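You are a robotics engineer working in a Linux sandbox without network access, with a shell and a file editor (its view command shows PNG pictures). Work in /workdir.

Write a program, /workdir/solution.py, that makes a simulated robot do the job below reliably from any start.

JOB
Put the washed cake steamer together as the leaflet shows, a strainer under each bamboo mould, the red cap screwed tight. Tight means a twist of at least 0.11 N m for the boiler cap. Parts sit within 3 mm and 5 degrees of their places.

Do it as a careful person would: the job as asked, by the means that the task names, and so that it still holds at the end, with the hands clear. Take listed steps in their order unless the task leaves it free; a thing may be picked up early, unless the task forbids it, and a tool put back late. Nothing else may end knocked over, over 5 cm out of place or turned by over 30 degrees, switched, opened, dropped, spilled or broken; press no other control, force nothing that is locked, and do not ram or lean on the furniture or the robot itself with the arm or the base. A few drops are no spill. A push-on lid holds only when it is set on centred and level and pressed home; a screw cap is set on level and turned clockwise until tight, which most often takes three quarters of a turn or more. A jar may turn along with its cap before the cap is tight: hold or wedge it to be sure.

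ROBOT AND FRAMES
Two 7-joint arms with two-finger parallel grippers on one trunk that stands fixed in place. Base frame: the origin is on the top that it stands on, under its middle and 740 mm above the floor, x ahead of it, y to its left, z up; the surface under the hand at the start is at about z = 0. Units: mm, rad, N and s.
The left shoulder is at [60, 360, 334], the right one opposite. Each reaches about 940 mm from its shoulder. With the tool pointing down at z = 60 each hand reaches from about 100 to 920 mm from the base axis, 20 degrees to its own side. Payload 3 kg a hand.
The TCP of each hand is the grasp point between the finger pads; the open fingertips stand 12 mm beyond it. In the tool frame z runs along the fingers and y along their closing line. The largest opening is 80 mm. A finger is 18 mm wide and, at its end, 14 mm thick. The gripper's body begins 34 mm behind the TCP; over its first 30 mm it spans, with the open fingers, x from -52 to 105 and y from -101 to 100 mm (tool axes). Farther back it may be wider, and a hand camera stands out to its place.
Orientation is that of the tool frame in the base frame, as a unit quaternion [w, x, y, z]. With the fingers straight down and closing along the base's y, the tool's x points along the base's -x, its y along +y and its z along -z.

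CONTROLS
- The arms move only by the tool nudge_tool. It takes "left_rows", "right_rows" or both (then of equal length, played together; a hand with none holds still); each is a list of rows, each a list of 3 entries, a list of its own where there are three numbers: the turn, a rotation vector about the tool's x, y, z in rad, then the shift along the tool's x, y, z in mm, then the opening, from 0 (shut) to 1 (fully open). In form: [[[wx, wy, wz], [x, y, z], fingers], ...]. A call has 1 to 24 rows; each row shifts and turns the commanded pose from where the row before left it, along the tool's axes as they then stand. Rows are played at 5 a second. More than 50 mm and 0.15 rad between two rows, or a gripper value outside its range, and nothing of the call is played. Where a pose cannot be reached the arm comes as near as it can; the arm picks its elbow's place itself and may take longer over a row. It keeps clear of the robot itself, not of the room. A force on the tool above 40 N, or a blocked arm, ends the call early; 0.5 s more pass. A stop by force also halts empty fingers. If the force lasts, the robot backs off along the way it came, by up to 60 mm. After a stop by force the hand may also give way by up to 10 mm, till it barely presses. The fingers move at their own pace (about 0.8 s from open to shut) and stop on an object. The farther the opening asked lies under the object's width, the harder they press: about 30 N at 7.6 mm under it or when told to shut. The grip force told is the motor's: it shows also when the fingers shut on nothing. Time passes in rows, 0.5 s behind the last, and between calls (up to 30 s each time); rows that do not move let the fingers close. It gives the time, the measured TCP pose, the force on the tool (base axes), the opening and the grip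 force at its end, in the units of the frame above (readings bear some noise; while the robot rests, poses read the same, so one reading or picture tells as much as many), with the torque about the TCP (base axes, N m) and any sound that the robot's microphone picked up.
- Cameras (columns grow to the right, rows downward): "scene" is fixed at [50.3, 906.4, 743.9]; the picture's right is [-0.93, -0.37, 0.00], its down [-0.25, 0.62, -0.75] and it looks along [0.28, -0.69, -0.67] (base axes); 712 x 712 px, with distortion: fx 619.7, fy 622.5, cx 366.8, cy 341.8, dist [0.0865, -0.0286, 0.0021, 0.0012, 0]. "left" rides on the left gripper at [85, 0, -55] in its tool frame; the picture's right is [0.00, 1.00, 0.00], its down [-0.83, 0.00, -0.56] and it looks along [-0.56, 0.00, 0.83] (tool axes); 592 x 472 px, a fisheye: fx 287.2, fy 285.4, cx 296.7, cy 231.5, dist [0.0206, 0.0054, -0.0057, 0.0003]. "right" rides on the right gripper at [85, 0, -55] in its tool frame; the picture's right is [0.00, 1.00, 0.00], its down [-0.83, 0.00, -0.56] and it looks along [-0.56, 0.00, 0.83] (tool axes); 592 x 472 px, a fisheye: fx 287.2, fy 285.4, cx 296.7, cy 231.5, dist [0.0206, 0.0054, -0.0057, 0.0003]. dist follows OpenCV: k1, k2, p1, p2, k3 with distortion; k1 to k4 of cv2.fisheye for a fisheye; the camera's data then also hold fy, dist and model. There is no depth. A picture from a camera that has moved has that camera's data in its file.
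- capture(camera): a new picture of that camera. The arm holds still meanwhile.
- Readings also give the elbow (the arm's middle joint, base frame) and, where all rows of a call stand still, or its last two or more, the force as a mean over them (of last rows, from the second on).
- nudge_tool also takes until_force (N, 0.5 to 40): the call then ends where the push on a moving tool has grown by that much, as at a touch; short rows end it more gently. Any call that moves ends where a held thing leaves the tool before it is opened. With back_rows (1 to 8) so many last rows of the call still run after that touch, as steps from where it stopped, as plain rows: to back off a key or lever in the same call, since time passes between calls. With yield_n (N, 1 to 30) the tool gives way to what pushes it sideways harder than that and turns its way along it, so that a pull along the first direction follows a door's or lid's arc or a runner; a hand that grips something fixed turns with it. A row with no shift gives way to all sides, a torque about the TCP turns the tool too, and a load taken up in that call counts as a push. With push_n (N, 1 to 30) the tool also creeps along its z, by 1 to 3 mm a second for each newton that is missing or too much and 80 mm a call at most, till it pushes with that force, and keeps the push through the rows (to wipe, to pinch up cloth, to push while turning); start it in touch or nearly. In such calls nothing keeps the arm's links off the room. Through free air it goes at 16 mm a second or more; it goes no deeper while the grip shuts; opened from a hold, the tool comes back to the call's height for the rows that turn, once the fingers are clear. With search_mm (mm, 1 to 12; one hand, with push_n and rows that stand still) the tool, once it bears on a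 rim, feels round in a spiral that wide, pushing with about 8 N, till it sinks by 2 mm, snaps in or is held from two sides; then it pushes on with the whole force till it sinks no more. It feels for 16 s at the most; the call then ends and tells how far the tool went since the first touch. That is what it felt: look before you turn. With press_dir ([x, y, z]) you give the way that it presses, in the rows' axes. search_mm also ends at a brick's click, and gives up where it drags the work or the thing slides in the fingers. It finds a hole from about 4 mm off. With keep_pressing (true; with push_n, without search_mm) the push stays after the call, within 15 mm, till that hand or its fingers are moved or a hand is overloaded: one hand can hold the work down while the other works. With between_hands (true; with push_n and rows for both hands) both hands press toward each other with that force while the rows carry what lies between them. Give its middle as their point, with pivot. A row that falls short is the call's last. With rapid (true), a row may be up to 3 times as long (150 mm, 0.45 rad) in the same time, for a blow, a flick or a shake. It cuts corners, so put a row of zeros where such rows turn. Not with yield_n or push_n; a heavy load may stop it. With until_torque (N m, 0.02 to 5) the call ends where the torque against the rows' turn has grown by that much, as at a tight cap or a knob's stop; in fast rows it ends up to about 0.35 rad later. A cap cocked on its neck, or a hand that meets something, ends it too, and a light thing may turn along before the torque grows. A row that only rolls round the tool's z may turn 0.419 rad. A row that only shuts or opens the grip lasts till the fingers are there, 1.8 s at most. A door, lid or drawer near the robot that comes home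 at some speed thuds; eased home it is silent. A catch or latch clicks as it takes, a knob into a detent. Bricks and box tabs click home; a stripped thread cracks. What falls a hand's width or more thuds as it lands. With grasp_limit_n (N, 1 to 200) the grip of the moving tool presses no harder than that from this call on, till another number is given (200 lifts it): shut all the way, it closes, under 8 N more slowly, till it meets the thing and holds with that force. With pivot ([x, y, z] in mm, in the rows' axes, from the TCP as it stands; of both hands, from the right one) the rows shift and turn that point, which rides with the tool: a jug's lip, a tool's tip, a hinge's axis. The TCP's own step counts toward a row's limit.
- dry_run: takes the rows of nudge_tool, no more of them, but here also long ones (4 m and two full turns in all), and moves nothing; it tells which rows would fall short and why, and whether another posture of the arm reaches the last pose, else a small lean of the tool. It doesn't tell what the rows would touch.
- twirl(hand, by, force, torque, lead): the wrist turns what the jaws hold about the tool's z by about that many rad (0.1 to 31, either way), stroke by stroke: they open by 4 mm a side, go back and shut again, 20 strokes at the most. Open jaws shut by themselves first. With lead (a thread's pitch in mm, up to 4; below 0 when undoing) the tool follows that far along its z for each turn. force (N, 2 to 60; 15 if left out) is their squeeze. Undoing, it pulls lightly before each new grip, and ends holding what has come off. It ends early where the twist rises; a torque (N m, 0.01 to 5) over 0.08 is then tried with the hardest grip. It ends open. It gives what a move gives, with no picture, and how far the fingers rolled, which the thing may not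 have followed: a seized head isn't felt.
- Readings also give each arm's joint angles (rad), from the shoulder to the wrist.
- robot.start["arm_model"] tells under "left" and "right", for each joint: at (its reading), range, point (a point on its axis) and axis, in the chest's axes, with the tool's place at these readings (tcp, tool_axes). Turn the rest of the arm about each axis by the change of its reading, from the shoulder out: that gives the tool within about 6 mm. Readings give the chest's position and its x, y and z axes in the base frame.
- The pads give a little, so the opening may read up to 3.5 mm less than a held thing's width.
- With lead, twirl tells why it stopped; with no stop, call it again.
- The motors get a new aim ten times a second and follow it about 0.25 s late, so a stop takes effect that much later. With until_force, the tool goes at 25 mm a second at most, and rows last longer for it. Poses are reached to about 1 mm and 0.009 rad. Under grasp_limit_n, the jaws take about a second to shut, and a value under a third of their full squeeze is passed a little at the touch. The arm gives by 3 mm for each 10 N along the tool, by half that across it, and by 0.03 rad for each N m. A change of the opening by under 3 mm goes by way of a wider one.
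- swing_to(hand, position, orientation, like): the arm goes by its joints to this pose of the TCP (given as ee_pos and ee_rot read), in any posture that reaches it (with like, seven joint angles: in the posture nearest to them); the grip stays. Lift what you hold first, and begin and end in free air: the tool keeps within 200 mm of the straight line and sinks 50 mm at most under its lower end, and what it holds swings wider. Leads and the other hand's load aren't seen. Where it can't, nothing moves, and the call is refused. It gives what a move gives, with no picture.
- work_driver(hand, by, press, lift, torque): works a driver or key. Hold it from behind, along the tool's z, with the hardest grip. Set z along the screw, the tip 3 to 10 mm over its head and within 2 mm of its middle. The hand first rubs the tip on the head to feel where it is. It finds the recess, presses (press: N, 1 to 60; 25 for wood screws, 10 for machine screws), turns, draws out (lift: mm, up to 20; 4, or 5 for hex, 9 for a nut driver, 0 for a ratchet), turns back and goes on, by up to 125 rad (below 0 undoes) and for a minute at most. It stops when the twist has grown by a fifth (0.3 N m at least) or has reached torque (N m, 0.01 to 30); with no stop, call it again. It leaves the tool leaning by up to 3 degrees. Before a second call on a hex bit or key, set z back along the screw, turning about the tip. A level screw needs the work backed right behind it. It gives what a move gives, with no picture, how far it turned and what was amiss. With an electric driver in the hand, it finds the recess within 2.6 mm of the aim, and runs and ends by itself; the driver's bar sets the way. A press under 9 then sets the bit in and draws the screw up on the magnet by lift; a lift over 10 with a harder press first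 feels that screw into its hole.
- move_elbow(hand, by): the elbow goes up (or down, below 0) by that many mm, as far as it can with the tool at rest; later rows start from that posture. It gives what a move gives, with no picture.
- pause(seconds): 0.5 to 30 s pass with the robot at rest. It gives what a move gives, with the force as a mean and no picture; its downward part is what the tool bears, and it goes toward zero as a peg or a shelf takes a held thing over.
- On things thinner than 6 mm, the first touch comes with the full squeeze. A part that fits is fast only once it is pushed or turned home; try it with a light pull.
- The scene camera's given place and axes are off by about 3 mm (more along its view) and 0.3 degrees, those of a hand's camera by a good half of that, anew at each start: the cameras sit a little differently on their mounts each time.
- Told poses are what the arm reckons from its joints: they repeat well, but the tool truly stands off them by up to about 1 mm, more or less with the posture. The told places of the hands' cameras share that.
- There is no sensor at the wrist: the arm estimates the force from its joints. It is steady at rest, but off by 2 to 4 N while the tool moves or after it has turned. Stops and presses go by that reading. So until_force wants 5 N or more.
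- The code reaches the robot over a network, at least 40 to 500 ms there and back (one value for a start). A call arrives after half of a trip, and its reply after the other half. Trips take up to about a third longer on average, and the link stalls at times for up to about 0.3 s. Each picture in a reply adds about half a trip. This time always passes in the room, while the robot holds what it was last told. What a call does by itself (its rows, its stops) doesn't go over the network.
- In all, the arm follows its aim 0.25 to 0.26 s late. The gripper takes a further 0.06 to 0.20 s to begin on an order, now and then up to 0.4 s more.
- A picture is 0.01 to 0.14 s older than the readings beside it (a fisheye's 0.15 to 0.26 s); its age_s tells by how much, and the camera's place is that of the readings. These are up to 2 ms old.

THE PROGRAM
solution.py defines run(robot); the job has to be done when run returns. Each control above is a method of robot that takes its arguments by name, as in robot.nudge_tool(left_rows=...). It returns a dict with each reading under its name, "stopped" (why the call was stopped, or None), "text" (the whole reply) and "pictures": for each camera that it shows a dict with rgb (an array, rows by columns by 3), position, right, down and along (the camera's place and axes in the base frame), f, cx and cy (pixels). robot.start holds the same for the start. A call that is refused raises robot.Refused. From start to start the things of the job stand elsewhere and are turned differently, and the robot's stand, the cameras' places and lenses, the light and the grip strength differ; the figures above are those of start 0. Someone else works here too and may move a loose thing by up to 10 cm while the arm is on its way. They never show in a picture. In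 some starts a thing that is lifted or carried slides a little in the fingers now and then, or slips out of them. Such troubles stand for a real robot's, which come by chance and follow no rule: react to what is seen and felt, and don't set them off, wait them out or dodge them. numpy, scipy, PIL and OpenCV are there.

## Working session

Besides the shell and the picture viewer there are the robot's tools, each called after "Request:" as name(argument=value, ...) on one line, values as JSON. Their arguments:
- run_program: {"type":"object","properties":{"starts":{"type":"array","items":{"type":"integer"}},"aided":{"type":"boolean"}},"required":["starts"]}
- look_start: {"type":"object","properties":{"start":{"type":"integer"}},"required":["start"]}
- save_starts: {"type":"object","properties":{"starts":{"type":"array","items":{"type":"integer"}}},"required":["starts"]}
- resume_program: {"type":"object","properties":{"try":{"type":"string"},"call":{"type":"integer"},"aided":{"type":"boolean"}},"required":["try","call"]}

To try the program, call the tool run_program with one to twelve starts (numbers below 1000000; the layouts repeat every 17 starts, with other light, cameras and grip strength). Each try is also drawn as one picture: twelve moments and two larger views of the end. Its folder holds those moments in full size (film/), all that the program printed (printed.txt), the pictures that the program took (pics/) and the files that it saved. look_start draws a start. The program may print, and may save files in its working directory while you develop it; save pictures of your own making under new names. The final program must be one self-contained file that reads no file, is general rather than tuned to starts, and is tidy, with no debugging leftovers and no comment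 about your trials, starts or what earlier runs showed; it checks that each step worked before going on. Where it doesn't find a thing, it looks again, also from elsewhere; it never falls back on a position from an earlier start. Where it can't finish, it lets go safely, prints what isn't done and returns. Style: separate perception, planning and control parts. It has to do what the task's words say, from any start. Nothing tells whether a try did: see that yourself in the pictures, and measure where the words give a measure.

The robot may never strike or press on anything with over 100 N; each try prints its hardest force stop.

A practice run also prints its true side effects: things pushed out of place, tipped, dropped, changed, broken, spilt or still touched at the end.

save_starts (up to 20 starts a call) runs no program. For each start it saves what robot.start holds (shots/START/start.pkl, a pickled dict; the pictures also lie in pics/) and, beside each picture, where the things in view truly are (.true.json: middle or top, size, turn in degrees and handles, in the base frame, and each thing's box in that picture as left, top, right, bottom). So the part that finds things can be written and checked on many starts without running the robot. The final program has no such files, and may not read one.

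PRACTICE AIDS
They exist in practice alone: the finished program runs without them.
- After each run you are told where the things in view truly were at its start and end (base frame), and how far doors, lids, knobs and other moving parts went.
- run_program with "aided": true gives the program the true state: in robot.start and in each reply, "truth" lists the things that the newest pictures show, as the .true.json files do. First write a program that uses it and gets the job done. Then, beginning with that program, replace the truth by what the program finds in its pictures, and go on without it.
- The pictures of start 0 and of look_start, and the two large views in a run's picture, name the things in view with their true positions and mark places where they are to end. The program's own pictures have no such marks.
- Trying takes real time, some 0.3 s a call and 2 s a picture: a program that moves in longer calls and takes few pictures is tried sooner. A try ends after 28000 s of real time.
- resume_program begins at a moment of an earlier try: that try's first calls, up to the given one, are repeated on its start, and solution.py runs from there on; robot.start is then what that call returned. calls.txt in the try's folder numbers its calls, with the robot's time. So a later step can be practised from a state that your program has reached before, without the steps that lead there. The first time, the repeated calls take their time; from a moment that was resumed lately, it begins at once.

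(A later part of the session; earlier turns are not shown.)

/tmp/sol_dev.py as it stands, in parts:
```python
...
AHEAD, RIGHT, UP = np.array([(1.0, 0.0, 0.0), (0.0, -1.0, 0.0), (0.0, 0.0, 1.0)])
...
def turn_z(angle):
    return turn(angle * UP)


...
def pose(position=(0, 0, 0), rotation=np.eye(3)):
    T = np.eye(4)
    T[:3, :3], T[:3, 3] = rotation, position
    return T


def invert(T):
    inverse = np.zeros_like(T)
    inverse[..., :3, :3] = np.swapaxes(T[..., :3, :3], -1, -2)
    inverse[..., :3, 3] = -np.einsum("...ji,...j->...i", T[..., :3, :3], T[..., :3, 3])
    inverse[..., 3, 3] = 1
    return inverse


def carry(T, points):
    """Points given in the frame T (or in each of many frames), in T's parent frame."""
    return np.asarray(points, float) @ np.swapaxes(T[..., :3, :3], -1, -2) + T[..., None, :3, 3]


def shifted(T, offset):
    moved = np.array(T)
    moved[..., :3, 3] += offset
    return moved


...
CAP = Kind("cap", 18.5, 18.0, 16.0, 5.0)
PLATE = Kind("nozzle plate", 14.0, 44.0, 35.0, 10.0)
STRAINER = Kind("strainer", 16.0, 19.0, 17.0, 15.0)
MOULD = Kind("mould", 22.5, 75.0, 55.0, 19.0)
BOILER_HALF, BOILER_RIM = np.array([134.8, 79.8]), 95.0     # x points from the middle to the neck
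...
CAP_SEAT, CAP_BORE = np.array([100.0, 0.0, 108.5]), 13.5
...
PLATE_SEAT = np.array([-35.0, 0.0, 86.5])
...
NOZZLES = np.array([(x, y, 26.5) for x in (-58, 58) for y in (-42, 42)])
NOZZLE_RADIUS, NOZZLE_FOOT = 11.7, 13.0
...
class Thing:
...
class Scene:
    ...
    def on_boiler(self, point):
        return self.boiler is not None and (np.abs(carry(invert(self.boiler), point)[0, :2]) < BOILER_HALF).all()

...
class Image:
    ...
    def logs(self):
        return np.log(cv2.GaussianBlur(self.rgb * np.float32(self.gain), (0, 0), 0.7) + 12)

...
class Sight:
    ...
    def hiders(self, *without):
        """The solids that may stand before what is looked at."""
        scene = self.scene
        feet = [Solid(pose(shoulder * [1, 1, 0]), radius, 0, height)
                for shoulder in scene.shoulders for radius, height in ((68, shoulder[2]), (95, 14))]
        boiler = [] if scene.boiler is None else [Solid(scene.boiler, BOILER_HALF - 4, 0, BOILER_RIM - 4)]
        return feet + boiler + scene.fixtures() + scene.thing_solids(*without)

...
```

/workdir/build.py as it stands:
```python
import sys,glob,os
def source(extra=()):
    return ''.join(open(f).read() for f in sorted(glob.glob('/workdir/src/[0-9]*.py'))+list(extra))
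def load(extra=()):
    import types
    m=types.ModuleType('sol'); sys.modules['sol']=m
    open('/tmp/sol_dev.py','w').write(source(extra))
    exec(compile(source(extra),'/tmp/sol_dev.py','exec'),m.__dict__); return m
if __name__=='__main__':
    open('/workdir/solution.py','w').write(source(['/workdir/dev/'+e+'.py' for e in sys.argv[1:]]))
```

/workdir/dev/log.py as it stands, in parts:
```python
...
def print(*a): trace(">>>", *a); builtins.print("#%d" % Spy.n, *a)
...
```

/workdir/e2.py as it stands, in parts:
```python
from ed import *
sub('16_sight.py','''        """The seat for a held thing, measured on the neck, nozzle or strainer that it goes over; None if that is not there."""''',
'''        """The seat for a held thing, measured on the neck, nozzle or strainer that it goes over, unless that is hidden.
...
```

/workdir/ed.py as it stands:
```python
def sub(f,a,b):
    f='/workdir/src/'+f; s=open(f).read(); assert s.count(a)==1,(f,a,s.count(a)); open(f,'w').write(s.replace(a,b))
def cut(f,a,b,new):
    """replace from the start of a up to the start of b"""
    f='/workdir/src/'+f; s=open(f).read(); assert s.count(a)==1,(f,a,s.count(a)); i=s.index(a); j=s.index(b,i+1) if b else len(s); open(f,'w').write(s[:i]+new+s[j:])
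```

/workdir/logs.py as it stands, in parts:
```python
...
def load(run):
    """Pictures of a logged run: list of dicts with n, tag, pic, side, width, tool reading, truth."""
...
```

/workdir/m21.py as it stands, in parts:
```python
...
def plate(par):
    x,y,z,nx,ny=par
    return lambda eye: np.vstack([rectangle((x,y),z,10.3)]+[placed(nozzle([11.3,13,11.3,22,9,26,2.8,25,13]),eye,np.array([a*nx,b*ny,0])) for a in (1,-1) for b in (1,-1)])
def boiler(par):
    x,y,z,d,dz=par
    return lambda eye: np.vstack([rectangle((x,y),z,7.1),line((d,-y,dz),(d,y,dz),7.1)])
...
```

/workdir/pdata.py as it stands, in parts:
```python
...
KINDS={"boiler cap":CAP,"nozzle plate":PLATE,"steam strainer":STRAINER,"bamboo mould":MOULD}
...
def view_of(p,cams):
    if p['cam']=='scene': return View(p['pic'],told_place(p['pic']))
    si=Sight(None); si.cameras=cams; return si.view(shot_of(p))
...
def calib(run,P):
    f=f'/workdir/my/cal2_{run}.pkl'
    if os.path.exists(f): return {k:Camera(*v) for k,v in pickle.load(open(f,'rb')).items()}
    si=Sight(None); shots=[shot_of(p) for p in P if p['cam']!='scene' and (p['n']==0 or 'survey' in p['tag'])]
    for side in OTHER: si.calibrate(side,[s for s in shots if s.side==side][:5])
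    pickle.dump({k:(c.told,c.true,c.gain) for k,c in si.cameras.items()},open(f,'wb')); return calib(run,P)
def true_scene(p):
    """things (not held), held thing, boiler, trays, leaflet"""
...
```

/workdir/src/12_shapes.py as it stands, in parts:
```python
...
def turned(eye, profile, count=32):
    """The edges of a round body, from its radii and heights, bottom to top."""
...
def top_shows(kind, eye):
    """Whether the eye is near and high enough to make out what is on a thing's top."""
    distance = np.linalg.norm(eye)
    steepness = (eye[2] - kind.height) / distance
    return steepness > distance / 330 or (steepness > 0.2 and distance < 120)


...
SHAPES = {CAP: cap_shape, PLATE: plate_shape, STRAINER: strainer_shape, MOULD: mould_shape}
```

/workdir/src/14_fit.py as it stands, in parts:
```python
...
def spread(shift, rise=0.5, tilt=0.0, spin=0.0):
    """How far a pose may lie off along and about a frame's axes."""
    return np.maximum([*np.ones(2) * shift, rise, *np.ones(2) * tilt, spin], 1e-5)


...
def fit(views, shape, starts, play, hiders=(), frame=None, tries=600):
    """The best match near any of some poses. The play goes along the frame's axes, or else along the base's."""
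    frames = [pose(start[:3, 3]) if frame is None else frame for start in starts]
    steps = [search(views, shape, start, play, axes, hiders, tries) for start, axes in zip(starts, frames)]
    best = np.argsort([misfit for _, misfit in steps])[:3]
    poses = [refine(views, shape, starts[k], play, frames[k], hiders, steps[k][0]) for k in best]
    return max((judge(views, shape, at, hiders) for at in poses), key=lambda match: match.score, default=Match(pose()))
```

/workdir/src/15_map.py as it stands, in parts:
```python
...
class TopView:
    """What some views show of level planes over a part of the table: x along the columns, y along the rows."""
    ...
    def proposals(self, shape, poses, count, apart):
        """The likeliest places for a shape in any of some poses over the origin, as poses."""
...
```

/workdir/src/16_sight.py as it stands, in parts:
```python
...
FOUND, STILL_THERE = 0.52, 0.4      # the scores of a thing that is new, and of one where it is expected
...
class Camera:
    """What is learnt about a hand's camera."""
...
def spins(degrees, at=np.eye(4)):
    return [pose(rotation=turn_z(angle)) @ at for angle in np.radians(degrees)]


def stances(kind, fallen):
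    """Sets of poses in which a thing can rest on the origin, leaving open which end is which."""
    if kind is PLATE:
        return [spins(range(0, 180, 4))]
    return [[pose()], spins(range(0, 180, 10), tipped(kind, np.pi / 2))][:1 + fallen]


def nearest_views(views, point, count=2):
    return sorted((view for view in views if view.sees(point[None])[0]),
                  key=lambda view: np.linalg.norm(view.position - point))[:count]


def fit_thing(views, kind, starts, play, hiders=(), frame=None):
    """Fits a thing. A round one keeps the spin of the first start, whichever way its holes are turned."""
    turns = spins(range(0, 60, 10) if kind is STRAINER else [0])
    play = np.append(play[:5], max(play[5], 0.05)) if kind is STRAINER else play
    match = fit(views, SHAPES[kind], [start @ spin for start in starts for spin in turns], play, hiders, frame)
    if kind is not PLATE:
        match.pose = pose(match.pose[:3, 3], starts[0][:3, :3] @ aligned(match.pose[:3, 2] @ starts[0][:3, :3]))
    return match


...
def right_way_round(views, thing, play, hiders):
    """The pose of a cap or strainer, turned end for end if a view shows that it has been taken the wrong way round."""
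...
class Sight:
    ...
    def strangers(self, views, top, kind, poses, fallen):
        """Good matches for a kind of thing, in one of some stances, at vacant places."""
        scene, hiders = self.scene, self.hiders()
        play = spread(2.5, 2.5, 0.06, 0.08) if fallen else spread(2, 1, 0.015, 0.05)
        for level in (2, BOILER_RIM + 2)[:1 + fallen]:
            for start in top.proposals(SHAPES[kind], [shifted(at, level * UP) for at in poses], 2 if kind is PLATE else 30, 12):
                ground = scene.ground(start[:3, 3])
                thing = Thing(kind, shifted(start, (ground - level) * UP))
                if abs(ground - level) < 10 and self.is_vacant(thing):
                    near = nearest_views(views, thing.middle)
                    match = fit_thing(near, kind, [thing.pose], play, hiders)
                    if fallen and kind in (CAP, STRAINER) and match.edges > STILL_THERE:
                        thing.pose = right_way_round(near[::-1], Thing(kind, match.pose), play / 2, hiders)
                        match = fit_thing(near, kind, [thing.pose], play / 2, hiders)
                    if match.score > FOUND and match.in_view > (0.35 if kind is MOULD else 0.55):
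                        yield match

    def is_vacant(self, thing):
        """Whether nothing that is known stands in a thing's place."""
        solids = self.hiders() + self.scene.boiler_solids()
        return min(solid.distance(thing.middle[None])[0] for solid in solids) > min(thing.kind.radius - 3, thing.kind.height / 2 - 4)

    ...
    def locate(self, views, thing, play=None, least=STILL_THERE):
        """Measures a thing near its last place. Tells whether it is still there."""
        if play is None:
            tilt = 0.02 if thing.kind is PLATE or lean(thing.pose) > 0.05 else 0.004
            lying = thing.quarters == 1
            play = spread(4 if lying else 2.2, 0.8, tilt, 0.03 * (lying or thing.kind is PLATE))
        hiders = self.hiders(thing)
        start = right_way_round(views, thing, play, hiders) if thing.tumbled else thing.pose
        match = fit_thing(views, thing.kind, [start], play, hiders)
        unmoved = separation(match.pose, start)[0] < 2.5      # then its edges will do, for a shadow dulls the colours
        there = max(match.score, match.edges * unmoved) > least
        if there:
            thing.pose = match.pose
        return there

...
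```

```bash
cd /workdir; cat pdata.py; cat ed.py; cat q16.py | head -40; python3 - <<'E'
import pickle,numpy as np
D=pickle.load(open('my/lying.pkl','rb'))
for i,d in enumerate(D):
    p,t=d['p'],d['t']
    print(i,d['run'],p['n'],t['name'],np.round(t['centre']),t.get('tilt'),'d%.0f'%np.linalg.norm(np.array(p['picture']['position'] if 'picture' in p else p['pic']['position'])-t['centre']) if ('picture' in p or 'pic' in p) else list(p))
E
```

```text
"""Logged pictures with truth, for offline perception work."""
import build,logs,glob,pickle,numpy as np,cv2,time,sys
S=build.load(); globals().update({k:v for k,v in S.__dict__.items() if not k.startswith('__')})
np.set_printoptions(precision=2,suppress=True,linewidth=200)
KINDS={"boiler cap":CAP,"nozzle plate":PLATE,"steam strainer":STRAINER,"bamboo mould":MOULD}
RUNS=[r[5:] for r in sorted(glob.glob('runs/01[23]*')) if '47' not in r]
def tool_of(r,side):
    w,x,y,z=r[side+'_ee_rot']; return pose(r[side+'_ee_pos'],Rotation.from_quat([x,y,z,w]).as_matrix())
def shot_of(p): return Shot(p['cam'],p['pic'],tool_of(p['reading'],p['cam']),p['reading'][p['cam']+'_width'],[])
def view_of(p,cams):
    if p['cam']=='scene': return View(p['pic'],told_place(p['pic']))
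    si=Sight(None); si.cameras=cams; return si.view(shot_of(p))
def true_pose(t,kind): return pose([t['centre'][0],t['centre'][1],(t['centre'][2]-kind.height/2+(t['foot_top_z'][0]+t['foot_top_z'][1]-kind.height)/1)/3 if False else (t['foot_top_z'][0]+t['foot_top_z'][1]-kind.height)/2],turn_z(np.radians(t['yaw'])))
def draw(view,shape,at,hiders=(),scale=3,box=None,im=None,pad=15):
    o=Outline(view,shape,at,hiders); px=o.pixels(at)
    if box is None:
        c=px.mean(0) if len(px) else view.middle; h=max(np.abs(px-c).max()+pad if len(px) else 200,30); box=(c[0]-h,c[1]-h,2*h)
    s=300/box[2] if scale==3 else scale; n=int(box[2]*s)
    g=np.stack(np.meshgrid(np.arange(n),np.arange(n)),-1)/s+box[:2]
    im=sample((255*(view.rgb/255)**0.7).astype(np.uint8),g,cv2.INTER_CUBIC)
    for q,l in zip(px,o.looks): cv2.circle(im,tuple(np.int32((q-box[:2])*s*8)),8,[(0,255,255),(255,255,0),(0,0,255),(255,0,255)][l],-1,cv2.LINE_AA,3)
    return im
import os
def calib(run,P):
    f=f'/workdir/my/cal2_{run}.pkl'
    if os.path.exists(f): return {k:Camera(*v) for k,v in pickle.load(open(f,'rb')).items()}
    si=Sight(None); shots=[shot_of(p) for p in P if p['cam']!='scene' and (p['n']==0 or 'survey' in p['tag'])]
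    for side in OTHER: si.calibrate(side,[s for s in shots if s.side==side][:5])
    pickle.dump({k:(c.told,c.true,c.gain) for k,c in si.cameras.items()},open(f,'wb')); return calib(run,P)
def true_scene(p):
    """things (not held), held thing, boiler, trays, leaflet"""
    sc=Scene(np.array([0,0,1000.]),[np.array([60,360,334.]),np.array([60,-360,334.])]); held=None
    for t in p['truth']:
        c,y=t['centre'],np.radians(t['yaw'])
        if 'steamer boiler' in t['name']: sc.boiler=pose([c[0],c[1],0],turn_z(y))
        elif 'leaflet' in t['name']: sc.leaflet=pose([c[0],c[1],0],turn_z(y+np.pi/2))@pose([-96.5,0,0])
        elif 'tray' in t['name']: sc.trays.append(pose([c[0],c[1],0],turn_z(y+np.pi/2)))
        elif t['name'] in KINDS:
            k=KINDS[t['name']]; th=Thing(k,true_pose(t,k)); th.t=t
            if p['cam']!='scene' and p['reading'][p['cam']+'_gripper_force']>5 and np.linalg.norm(tool_of(p['reading'],p['cam'])[:3,3]-th.pose[:3,3]-k.grip*UP)<33 and p['reading'][p['cam']+'_width']>20: held=th
            else: sc.things.append(th)
    return sc,held
def true_hiders(sc,held,without=None):
    H=[s for t in sc.things+([held] if held else []) if t is not without for s in solids_of(t)]
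    if sc.boiler is not None and without!='boiler': H+=[Solid(sc.boiler,BOILER_HALF-1,0,BOILER_RIM-1.5)]
    return H
def sub(f,a,b):
    f='/workdir/src/'+f; s=open(f).read(); assert s.count(a)==1,(f,a,s.count(a)); open(f,'w').write(s.replace(a,b))
def cut(f,a,b,new):
    """replace from the start of a up to the start of b"""
    f='/workdir/src/'+f; s=open(f).read(); assert s.count(a)==1,(f,a,s.count(a)); i=s.index(a); j=s.index(b,i+1) if b else len(s); open(f,'w').write(s[:i]+new+s[j:])
from pdata import *
ims=[];lab=[]
for run,n,at in [('023_start108',154,(478,477,18)),('023_start106',169,(477,277,22))]:
    st,P=logs.load(run); cams=calib(run,P); p=[p for p in P if p['n']==n][0]; v=view_of(p,cams)
    print(v.width,p['reading'][p['cam']+'_width'],v.position,p['cam'])
    im=(255*(v.rgb/255)**0.7).astype(np.uint8); im[v.open_pixels==0,0]=255; cv2.circle(im,tuple(np.int32(v.project(np.array([at],float))[0])),28,(255,255,0),1); ims.append(im); lab.append(f'{run} {n}')
logs.sheet(ims,lab,2,'my/a.png')
0 023_start105 42 boiler cap [ 477. -241.   23.] 90 d251
1 023_start105 47 boiler cap [ 477. -241.   23.] 90 d160
2 023_start105 49 boiler cap [ 477. -241.   23.] 90 d161
3 023_start105 53 boiler cap [ 477. -241.   23.] 90 d130
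4 023_start105 180 steam strainer [426. 299.  20.] 90 d263
5 023_start105 182 steam strainer [426. 299.  20.] 90 d263
6 023_start105 187 steam strainer [426. 299.  20.] 90 d186
7 023_start105 191 steam strainer [426. 299.  20.] 90 d142
8 023_start105 196 steam strainer [426. 299.  20.] 90 d260
9 023_start105 233 steam strainer [426. 299.  20.] 90 d197
10 023_start105 255 steam strainer [426. 299.  20.] 90 d319
11 023_start105 277 steam strainer [426. 299.  20.] 90 d342
12 023_start105 279 steam strainer [426. 299.  20.] 90 d329
13 023_start105 342 steam strainer [426. 299.  20.] 90 d186
14 023_start105 344 steam strainer [426. 299.  20.] 90 d215
15 023_start105 368 steam strainer [426. 299.  20.] 90 d226
16 023_start105 391 steam strainer [426. 299.  20.] 90 d208
17 023_start106 51 boiler cap [ 447. -290.   23.] 90 d251
18 023_start106 56 boiler cap [ 447. -290.   23.] 90 d148
19 023_start106 60 boiler cap [ 447. -290.   23.] 90 d122
20 023_start106 169 steam strainer [327. 296.  20.] 90 d269
21 023_start106 174 steam strainer [327. 296.  20.] 90 d153
22 023_start106 178 steam strainer [327. 296.  20.] 90 d125
23 023_start107 60 boiler cap [ 455. -268.   23.] 90 d165
24 023_start107 62 boiler cap [ 455. -268.   23.] 90 d207
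25 023_start107 67 boiler cap [ 455. -268.   23.] 90 d180
26 023_start107 71 boiler cap [ 455. -268.   23.] 90 d138
27 023_start107 221 steam strainer [389. 374.  20.] 90 d164
28 023_start107 223 steam strainer [389. 374.  20.] 90 d207
29 023_start107 229 steam strainer [389. 374.  20.] 90 d150
30 023_start108 38 boiler cap [294. 320.  23.] 90 d255
31 023_start108 41 boiler cap [294. 320.  23.] 90 d156
32 023_start108 45 boiler cap [294. 320.  23.] 90 d148
33 023_start108 49 boiler cap [294. 320.  23.] 90 d124
34 023_start108 179 steam strainer [394. 436.  20.] 90 d164
35 023_start108 181 steam strainer [394. 436.  20.] 90 d207
36 023_start108 185 steam strainer [394. 436.  20.] 90 d144
37 023_start108 189 steam strainer [394. 436.  20.] 90 d119
38 016_start71 38 boiler cap [ 478. -242.   23.] 90 d251
39 016_start71 43 boiler cap [ 478. -242.   23.] 90 d163
40 016_start71 47 boiler cap [ 478. -242.   23.] 90 d132
41 016_start73 61 boiler cap [ 455. -266.   23.] 90 d164
42 016_start73 63 boiler cap [ 455. -266.   23.] 90 d208
43 016_start73 69 boiler cap [ 455. -266.   23.] 90 d141
44 016_start73 73 boiler cap [ 455. -266.   23.] 90 d118
45 016_start73 210 steam strainer [397. 328.  19.] 90 d166
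46 016_start73 212 steam strainer [397. 328.  19.] 90 d209
47 016_start73 218 steam strainer [397. 328.  19.] 90 d150
48 016_start74 51 boiler cap [ 341. -231.   23.] 90 d251
49 016_start74 53 boiler cap [ 341. -231.   23.] 90 d256
50 016_start74 57 boiler cap [ 341. -231.   23.] 90 d196
51 016_start74 61 boiler cap [ 341. -231.   23.] 90 d135
52 016_start74 221 steam strainer [395. 360.  20.] 90 d209
53 016_start74 223 steam strainer [395. 360.  20.] 90 d254
54 016_start74 229 steam strainer [395. 360.  20.] 90 d272
55 016_start74 231 steam strainer [395. 360.  20.] 90 d313
56 016_start74 233 steam strainer [395. 360.  20.] 90 d320
57 016_start74 235 steam strainer [395. 360.  20.] 90 d329
58 016_start74 237 steam strainer [395. 360.  20.] 90 d336
59 016_start74 341 steam strainer [395. 360.  20.] 90 d340
```

```bash
cd /workdir; export OMP_NUM_THREADS=1 OPENBLAS_NUM_THREADS=1; cp -r src probes/src_v8; python3 - <<'E'
from ed import *
sub('16_sight.py','''def fit_thing(views, kind, starts, play, hiders=(), frame=None):
    """Fits a thing. A round one keeps the spin of the first start, whichever way its holes are turned."""
    turns = spins(range(0, 60, 10) if kind is STRAINER else [0])
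    play = np.append(play[:5], max(play[5], 0.05)) if kind is STRAINER else play
    match = fit(views, SHAPES[kind], [start @ spin for start in starts for spin in turns], play, hiders, frame)
''','''def shape_of(kind, at):
    return lying_strainer_shape if kind is STRAINER and abs(at[2, 2]) < 0.2 else SHAPES[kind]


def rough_pose(views, thing, hiders):
    """Where a close fit may start. A lying strainer's outline is nearly square, so it is tried pointing several ways."""
    if shape_of(thing.kind, thing.pose) is not lying_strainer_shape:
        return thing.pose
    middle = pose(thing.middle)
    starts = [middle @ spin @ invert(middle) @ thing.pose for spin in spins((0, 45, -45, 90))]
    return fit(views, lying_strainer_shape, starts, spread(4, 1, 0.02, 0.2), hiders, middle).pose


def fit_thing(views, kind, starts, play, hiders=(), frame=None):
    """Fits a thing. A round one keeps the spin of the first start, whichever way its holes are turned."""
    turns = spins(range(0, 60, 10) if kind is STRAINER else [0])
    play = np.append(play[:5], max(play[5], 0.05)) if kind is STRAINER else play
    match = fit(views, shape_of(kind, starts[0]), [start @ spin for start in starts for spin in turns], play, hiders, frame)
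''')
cut('16_sight.py','''        for level in (2, BOILER_RIM + 2)[:1 + fallen]:''','''    def is_vacant''','''        shape = shape_of(kind, poses[0])
        count = 2 if kind is PLATE else 12 if shape is lying_strainer_shape else 30
        for level in (2, BOILER_RIM + 2)[:1 + fallen]:
            for start in top.proposals(shape, [shifted(at, level * UP) for at in poses], count, 12):
                ground = scene.ground(start[:3, 3])
                thing = Thing(kind, shifted(start, (ground - level) * UP))
                if abs(ground - level) < 10 and self.is_vacant(thing):
                    near = nearest_views(views, thing.middle)
                    match = fit_thing(near, kind, [rough_pose(near, thing, hiders)], play, hiders)
                    if fallen and kind in (CAP, STRAINER) and match.edges > STILL_THERE:
                        thing.pose = right_way_round(near[::-1], Thing(kind, match.pose), play / 2, hiders)
                        match = fit_thing(near, kind, [thing.pose], play / 2, hiders)
                    if match.score > FOUND and match.in_view > (0.35 if kind is MOULD else 0.55):
                        yield match

''')
sub('16_sight.py','''        start = right_way_round(views, thing, play, hiders) if thing.tumbled else thing.pose
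''','''        start = rough_pose(views, thing, hiders)
        start = right_way_round(views, Thing(thing.kind, start), play, hiders) if thing.tumbled else start
''')
E
cat > q18.py <<'E'
from pdata import *
D=pickle.load(open('my/lying.pkl','rb')); half=int(sys.argv[1]); rng=np.random.default_rng(half)
for i,d in enumerate(D):
    p,t=d['p'],d['t']; kind=KINDS[t['name']]
    if kind is not STRAINER or i%2!=half: continue
    v=view_of(p,{k:Camera(*c) for k,c in d['cams'].items()}); c=np.array(t['centre'],float)
    dist=np.linalg.norm(v.position-c)
    sc,held=true_scene(p); sc.things=[th for th in sc.things if np.linalg.norm(th.t['centre']-c)>1]; si=Sight(sc); sc.disturbed=True
    if sc.boiler is None: sc.boiler=pose([350,-2000,0])
    t0=time.process_time()
    top=TopView([v],v.position[:2]-260,v.position[:2]+260)
    M=sorted([m for poses in stances(kind,True) for m in si.strangers([v],top,kind,poses,True)],key=lambda m:-m.score)
    def desc(at): 
        return 'off%.0f ang%.0f'%(np.linalg.norm(Thing(kind,at).middle-c),np.degrees(np.arccos(np.clip(at[:3,2]@d['pose'][:3,2],-1,1))))
    s=' ; '.join('%s s%.2f q%d'%(desc(m.pose),m.score,Thing(kind,m.pose).quarters) for m in M[:3])
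    t1=time.process_time(); L=[]
    if dist<215:
      for k in range(3):
        mid=pose(c); at=shifted(mid@pose(rotation=turn_z(rng.uniform(-.6,.6)))@invert(mid)@d['pose'],[*rng.uniform(-6,6,2),0])
        th=Thing(kind,at,tumbled=True); sc.things.append(th); ok=si.locate([v],th); sc.things.pop(); L.append(desc(th.pose) if ok else 'LOST')
    print(i,d['run'][9:],p['n'],'d%.0f'%dist,'%.0fs'%(t1-t0),s or 'NONE','||',L,flush=True)
E
(python3 q18.py 0 > my/o0.txt 2>&1 &) ; python3 q18.py 1 > my/o1.txt 2>&1; sleep 20; sort -n my/o0.txt my/o1.txt
```

```text
4 105 180 d263 11s off2 ang4 s0.69 q1 || []
5 105 182 d263 9s off2 ang173 s0.58 q1 || []
6 105 187 d182 7s off3 ang178 s0.76 q1 || ['off1 ang1', 'off1 ang1', 'off1 ang1']
7 105 191 d138 11s off1 ang1 s0.85 q1 || ['off1 ang1', 'off1 ang1', 'off1 ang1']
8 105 196 d257 5s off116 ang153 s0.70 q1 ; off4 ang175 s0.57 q1 ; off95 ang148 s0.54 q1 || []
9 105 233 d196 10s off6 ang74 s0.64 q1 || ['off1 ang0', 'off1 ang0', 'off7 ang99']
10 105 255 d316 8s off2 ang179 s0.67 q1 || []
11 105 277 d338 11s off7 ang74 s0.66 q1 || []
12 105 279 d325 10s off211 ang151 s0.66 q1 ; off7 ang71 s0.64 q1 || []
13 105 342 d183 9s off1 ang179 s0.71 q1 ; off189 ang125 s0.60 q1 || ['off1 ang2', 'off1 ang2', 'off1 ang2']
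14 105 344 d212 8s off2 ang176 s0.70 q1 || ['off2 ang1', 'off2 ang1', 'off2 ang1']
15 105 368 d223 10s off1 ang176 s0.73 q1 || []
16 105 391 d205 9s off1 ang177 s0.69 q1 || ['off1 ang2', 'off1 ang2', 'off1 ang2']
20 106 169 d270 12s off2 ang176 s0.76 q1 || []
21 106 174 d154 11s off1 ang0 s0.74 q1 ; off186 ang5 s0.55 q1 ; off14 ang95 s0.54 q0 || ['off0 ang0', 'off0 ang0', 'off0 ang0']
22 106 178 d127 13s off0 ang1 s0.64 q1 || ['off0 ang0', 'off0 ang0', 'off0 ang2']
27 107 221 d161 10s off2 ang2 s0.73 q1 || ['off1 ang2', 'off1 ang2', 'off1 ang2']
28 107 223 d204 12s off2 ang2 s0.78 q1 || ['off1 ang1', 'off1 ang1', 'off1 ang1']
29 107 229 d151 11s off14 ang91 s0.66 q0 ; off1 ang0 s0.64 q1 || ['off0 ang0', 'off0 ang0', 'off0 ang0']
34 108 179 d164 9s off1 ang2 s0.67 q1 || ['off1 ang2', 'off1 ang1', 'off1 ang1']
35 108 181 d208 8s off1 ang2 s0.77 q1 || ['off1 ang1', 'off1 ang1', 'off1 ang1']
36 108 185 d144 10s off0 ang0 s0.66 q1 ; off13 ang87 s0.59 q0 || ['off0 ang1', 'off0 ang0', 'off0 ang0']
37 108 189 d119 9s off1 ang4 s0.68 q1 || ['off1 ang0', 'off1 ang0', 'off1 ang0']
45 73 210 d169 7s off2 ang175 s0.64 q1 || ['off1 ang0', 'off1 ang1', 'off1 ang0']
46 73 212 d211 9s off3 ang1 s0.71 q1 || ['off2 ang1', 'off2 ang1', 'off2 ang1']
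47 73 218 d149 15s off0 ang0 s0.59 q1 ; off14 ang92 s0.55 q0 || ['off0 ang1', 'off0 ang0', 'off0 ang1']
52 74 221 d209 8s off1 ang174 s0.76 q1 || ['off1 ang1', 'off1 ang1', 'off1 ang1']
53 74 223 d255 8s off1 ang2 s0.63 q1 || []
54 74 229 d273 8s off0 ang177 s0.61 q1 ; off188 ang156 s0.57 q1 || []
55 74 231 d313 5s off242 ang91 s0.63 q1 ; off183 ang97 s0.56 q1 ; off1 ang173 s0.55 q1 || []
56 74 233 d321 8s off187 ang84 s0.61 q1 ; off242 ang94 s0.57 q1 ; off2 ang82 s0.54 q1 || []
57 74 235 d329 9s off1 ang2 s0.60 q1 || []
58 74 237 d336 7s NONE || []
59 74 341 d339 12s off4 ang108 s0.64 q1 || []
```

```bash
cd /workdir; export OMP_NUM_THREADS=1 OPENBLAS_NUM_THREADS=1; cat logs.py | head -50; ls runs | tail -60 | tr '\n' ' '; ls runs/*/log.pkl | wc -l
```

```text
import pickle,cv2,numpy as np
def load(run):
    """Pictures of a logged run: list of dicts with n, tag, pic, side, width, tool reading, truth."""
    L=pickle.load(open(f'/workdir/runs/{run}/log.pkl','rb')); last=L[0][3]; out=[]
    for n,name,kw,r,tag in L:
        if 'left_ee_pos' in r: last=r
        for cam,p in r.get('pictures',{}).items():
            p=dict(p,rgb=cv2.imdecode(p['rgb'],cv2.IMREAD_UNCHANGED))
            out.append(dict(n=n,tag='/'.join(tag[-5:-2] if tag[-2:-1]==['capture'] else tag[-5:-2]),pic=p,cam=cam,reading=last,truth=r.get('truth')))
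    return L[0][3],out
def sheet(imgs,labels,cols,fn,scale=1.0):
    imgs=[cv2.resize(i,None,fx=scale,fy=scale,interpolation=cv2.INTER_AREA) if scale!=1 else i for i in imgs]
    h=max(i.shape[0] for i in imgs); w=max(i.shape[1] for i in imgs); rows=-(-len(imgs)//cols)
    S=np.zeros((rows*h,cols*w,3),np.uint8)
    for k,(i,l) in enumerate(zip(imgs,labels)):
        if i.ndim==2: i=np.dstack([i]*3)
        y,x=k//cols*h,k%cols*w; S[y:y+i.shape[0],x:x+i.shape[1]]=i
        cv2.putText(S,str(l),(x+3,y+13),0,0.45,(0,0,0),3); cv2.putText(S,str(l),(x+3,y+13),0,0.45,(255,255,0),1)
    cv2.imwrite(fn,S[...,::-1])
013_start47 013_start48 014_start51 014_start52 014_start53 014_start54 015_start55 015_start56 015_start57 015_start58 015_start59 015_start60 015_start61 015_start62 015_start63 015_start64 015_start68 015_start69 016_start70 016_start71 016_start73 016_start74 016_start76 016_start77 017_start78 017_start79 017_start80 017_start81 017_start82 017_start83 018_start82 018_start84 018_start85 018_start86 018_start87 018_start88 018_start89 018_start90 019_start4 020_start4 021_start88 021_start89 021_start91 021_start92 021_start93 021_start94 021_start95 021_start96 022_start100 022_start101 022_start102 022_start103 022_start104 022_start97 022_start98 022_start99 023_start105 023_start106 023_start107 023_start108 66
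```

```bash
cd /workdir; export OMP_NUM_THREADS=1 OPENBLAS_NUM_THREADS=1; cat > q19.py <<'E'
from pdata import *
half=int(sys.argv[1]); R=[]
runs=[r[5:] for r in sorted(glob.glob('runs/01[56]*')+glob.glob('runs/023*'))]
for run in runs[half::2]:
    st,P=logs.load(run); cams=calib(run,P)
    for p in P:
        if p['cam']=='scene' or not p['truth'] or not('over' in p['tag'] or 'search' in p['tag'] or 'measure' in p['tag']) or 'over_seat' in p['tag']: continue
        sc,held=true_scene(p)
        if sc.boiler is None: continue
        v=view_of(p,cams); plate=[t for t in sc.things if t.kind is PLATE and sc.on_boiler(t.middle)]
        seats=[(CAP,sc.boiler@pose(CAP_SEAT-5*UP)),(PLATE,sc.boiler@pose(PLATE_SEAT))]
        if plate: seats+=[(k,pose(carry(plate[0].pose,[*n[:2],NOZZLE_FOOT])[0])) for n in NOZZLES for k in (STRAINER,MOULD)]
        for k,seat in seats:
            at=lambda kk:[t for t in sc.things if t.kind is kk and np.linalg.norm(t.pose[:3,3]-seat[:3,3])<12]
            if k is STRAINER and at(MOULD): continue
            if k is PLATE and at(PLATE) : continue
            there=at(k); H=Sight(sc).hiders(*there,*(at(STRAINER) if k is MOULD else []))
            m=fit_thing([v],k,[shifted(seat,3*UP)],spread(2,3,0.06,0.02),H)
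            R.append((k.name,len(there),np.linalg.norm(v.position-seat[:3,3]),m.edges,m.colours,m.in_view,m.score,top_shows(k,carry(invert(seat),v.position)[0]),(m.pose-seat)[2,3],run,p['n']))
pickle.dump(R,open(f'my/seat{half}.pkl','wb'))
E
(python3 q19.py 0 > my/o0.txt 2>&1 &) ; timeout 550 python3 q19.py 1 > my/o1.txt 2>&1; sleep 20; cat my/o0.txt my/o1.txt; ls -la my/seat*.pkl
```

```text
Traceback (most recent call last):
  File "/workdir/q19.py", line 5, in <module>
    st,P=logs.load(run); cams=calib(run,P)
         ~~~~~~~~~^^^^^
  File "/workdir/logs.py", line 4, in load
    L=pickle.load(open(f'/workdir/runs/{run}/log.pkl','rb')); last=L[0][3]; out=[]
                  ~~~~^^^^^^^^^^^^^^^^^^^^^^^^^^^^^^^^^^^^^
FileNotFoundError: [Errno 2] No such file or directory: '/workdir/runs/015_start55/log.pkl'
Traceback (most recent call last):
  File "/workdir/q19.py", line 5, in <module>
    st,P=logs.load(run); cams=calib(run,P)
         ~~~~~~~~~^^^^^
  File "/workdir/logs.py", line 4, in load
    L=pickle.load(open(f'/workdir/runs/{run}/log.pkl','rb')); last=L[0][3]; out=[]
                  ~~~~^^^^^^^^^^^^^^^^^^^^^^^^^^^^^^^^^^^^^
FileNotFoundError: [Errno 2] No such file or directory: '/workdir/runs/015_start56/log.pkl'ls: cannot access 'my/seat*.pkl': No such file or directory
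```

```bash
cd /workdir; export OMP_NUM_THREADS=1 OPENBLAS_NUM_THREADS=1; sed -i "s/^runs=.*/runs=[r[5:-8] for r in sorted(glob.glob('runs\/01[456]*\/log.pkl')+glob.glob('runs\/023*\/log.pkl'))]/" q19.py
(python3 q19.py 0 > my/o0.txt 2>&1 &) ; timeout 550 python3 q19.py 1 > my/o1.txt 2>&1; sleep 20; cat my/o0.txt my/o1.txt; ls -la my/seat*.pkl
```

```text
-rw-r--r-- 1 agent agent  67515 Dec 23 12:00 my/seat0.pkl
-rw-r--r-- 1 agent agent 107268 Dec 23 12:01 my/seat1.pkl
```

```bash
cd /workdir; python3 - <<'E'
import pickle,numpy as np
np.set_printoptions(precision=2,suppress=True,linewidth=200)
R=pickle.load(open('my/seat0.pkl','rb'))+pickle.load(open('my/seat1.pkl','rb'))
for k in ('cap','nozzle plate','strainer','mould'):
  for there in (0,1):
    for lab,f in (('v>.55 top',lambda r:r[5]>.55 and r[7]),('v>.55 far',lambda r:r[5]>.55 and not r[7]),('v.35-.55',lambda r:.35<r[5]<=.55)):
      r=np.array([x[2:9] for x in R if x[0]==k and x[1]==there and f(x)],float)
      if len(r): print(k,there,lab,len(r),'score',np.percentile(r[:,4],[0,5,50,95,100]),'edges',np.percentile(r[:,1],[0,5,50,95,100]),'dz',np.percentile(r[:,6],[0,5,50,95,100]))
E
```

```text
cap 0 v>.55 top 113 score [0.17 0.2  0.26 0.28 0.28] edges [0.28 0.33 0.44 0.46 0.47] dz [-2.36 -1.53  2.32  3.72  5.09]
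cap 0 v>.55 far 85 score [0.11 0.13 0.22 0.25 0.27] edges [0.19 0.21 0.36 0.42 0.43] dz [-4.36 -3.66 -2.35 -1.07  1.  ]
cap 0 v.35-.55 1 score [0.62 0.62 0.62 0.62 0.62] edges [0.62 0.62 0.62 0.62 0.62] dz [-2.03 -2.03 -2.03 -2.03 -2.03]
cap 1 v>.55 top 48 score [0.12 0.8  0.89 0.93 0.93] edges [0.2  0.73 0.85 0.91 0.91] dz [-3.11 -2.39 -1.    2.22 10.25]
cap 1 v>.55 far 8 score [0.84 0.84 0.85 0.88 0.88] edges [0.77 0.77 0.79 0.83 0.83] dz [-3.26 -3.19 -2.63 -2.05 -1.91]
cap 1 v.35-.55 3 score [0.71 0.71 0.73 0.74 0.74] edges [0.6  0.6  0.63 0.65 0.65] dz [-4.36 -4.35 -4.29 -4.01 -3.98]
nozzle plate 0 v>.55 top 18 score [0.09 0.09 0.1  0.14 0.15] edges [0.14 0.14 0.17 0.19 0.19] dz [-5.73 -5.48 -4.45 -0.57  1.32]
nozzle plate 0 v>.55 far 116 score [0.06 0.06 0.09 0.11 0.12] edges [0.1  0.1  0.15 0.18 0.2 ] dz [-6.81 -5.06 -2.99  0.44  4.26]
nozzle plate 0 v.35-.55 58 score [0.06 0.07 0.09 0.17 0.17] edges [0.1  0.12 0.15 0.28 0.29] dz [-3.46 -1.49  1.51  3.76  5.22]
strainer 0 v>.55 top 7 score [0.25 0.25 0.27 0.34 0.37] edges [0.19 0.19 0.23 0.36 0.42] dz [-5.8  -5.48 -3.68 -2.42 -2.1 ]
strainer 0 v>.55 far 32 score [0.11 0.2  0.35 0.45 0.48] edges [0.19 0.22 0.35 0.47 0.61] dz [-7.77 -7.67 -6.77  2.69  4.27]
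strainer 0 v.35-.55 10 score [0.31 0.32 0.38 0.45 0.46] edges [0.31 0.32 0.38 0.45 0.46] dz [-6.34 -3.62  3.24  3.39  3.41]
strainer 1 v>.55 top 19 score [0.74 0.74 0.84 0.88 0.93] edges [0.64 0.69 0.88 0.93 0.95] dz [-1.59 -1.08 -0.23  0.63  1.24]
strainer 1 v>.55 far 39 score [0.53 0.55 0.64 0.81 0.85] edges [0.53 0.55 0.64 0.81 0.85] dz [-1.57 -1.42 -0.16  1.05  1.1 ]
strainer 1 v.35-.55 3 score [0.68 0.69 0.71 0.75 0.75] edges [0.68 0.69 0.71 0.74 0.74] dz [-0.76 -0.61  0.67  0.68  0.68]
mould 0 v>.55 top 2 score [0.13 0.14 0.14 0.15 0.15] edges [0.11 0.11 0.13 0.14 0.14] dz [1.88 1.9  2.08 2.27 2.29]
mould 0 v>.55 far 39 score [0.01 0.06 0.12 0.22 0.25] edges [0.02 0.08 0.19 0.35 0.41] dz [-2.58 -1.66  1.69  5.27  5.89]
mould 0 v.35-.55 19 score [0.12 0.13 0.19 0.23 0.23] edges [0.2  0.22 0.29 0.34 0.39] dz [-2.42 -2.37 -1.32  4.4   4.82]
mould 1 v>.55 far 60 score [0.59 0.63 0.77 0.83 0.85] edges [0.65 0.78 0.86 0.9  0.92] dz [-1.17 -0.9  -0.3   0.29  1.09]
mould 1 v.35-.55 16 score [0.72 0.73 0.79 0.81 0.83] edges [0.59 0.6  0.72 0.81 0.82] dz [0.13 0.65 1.56 2.84 2.91]
```

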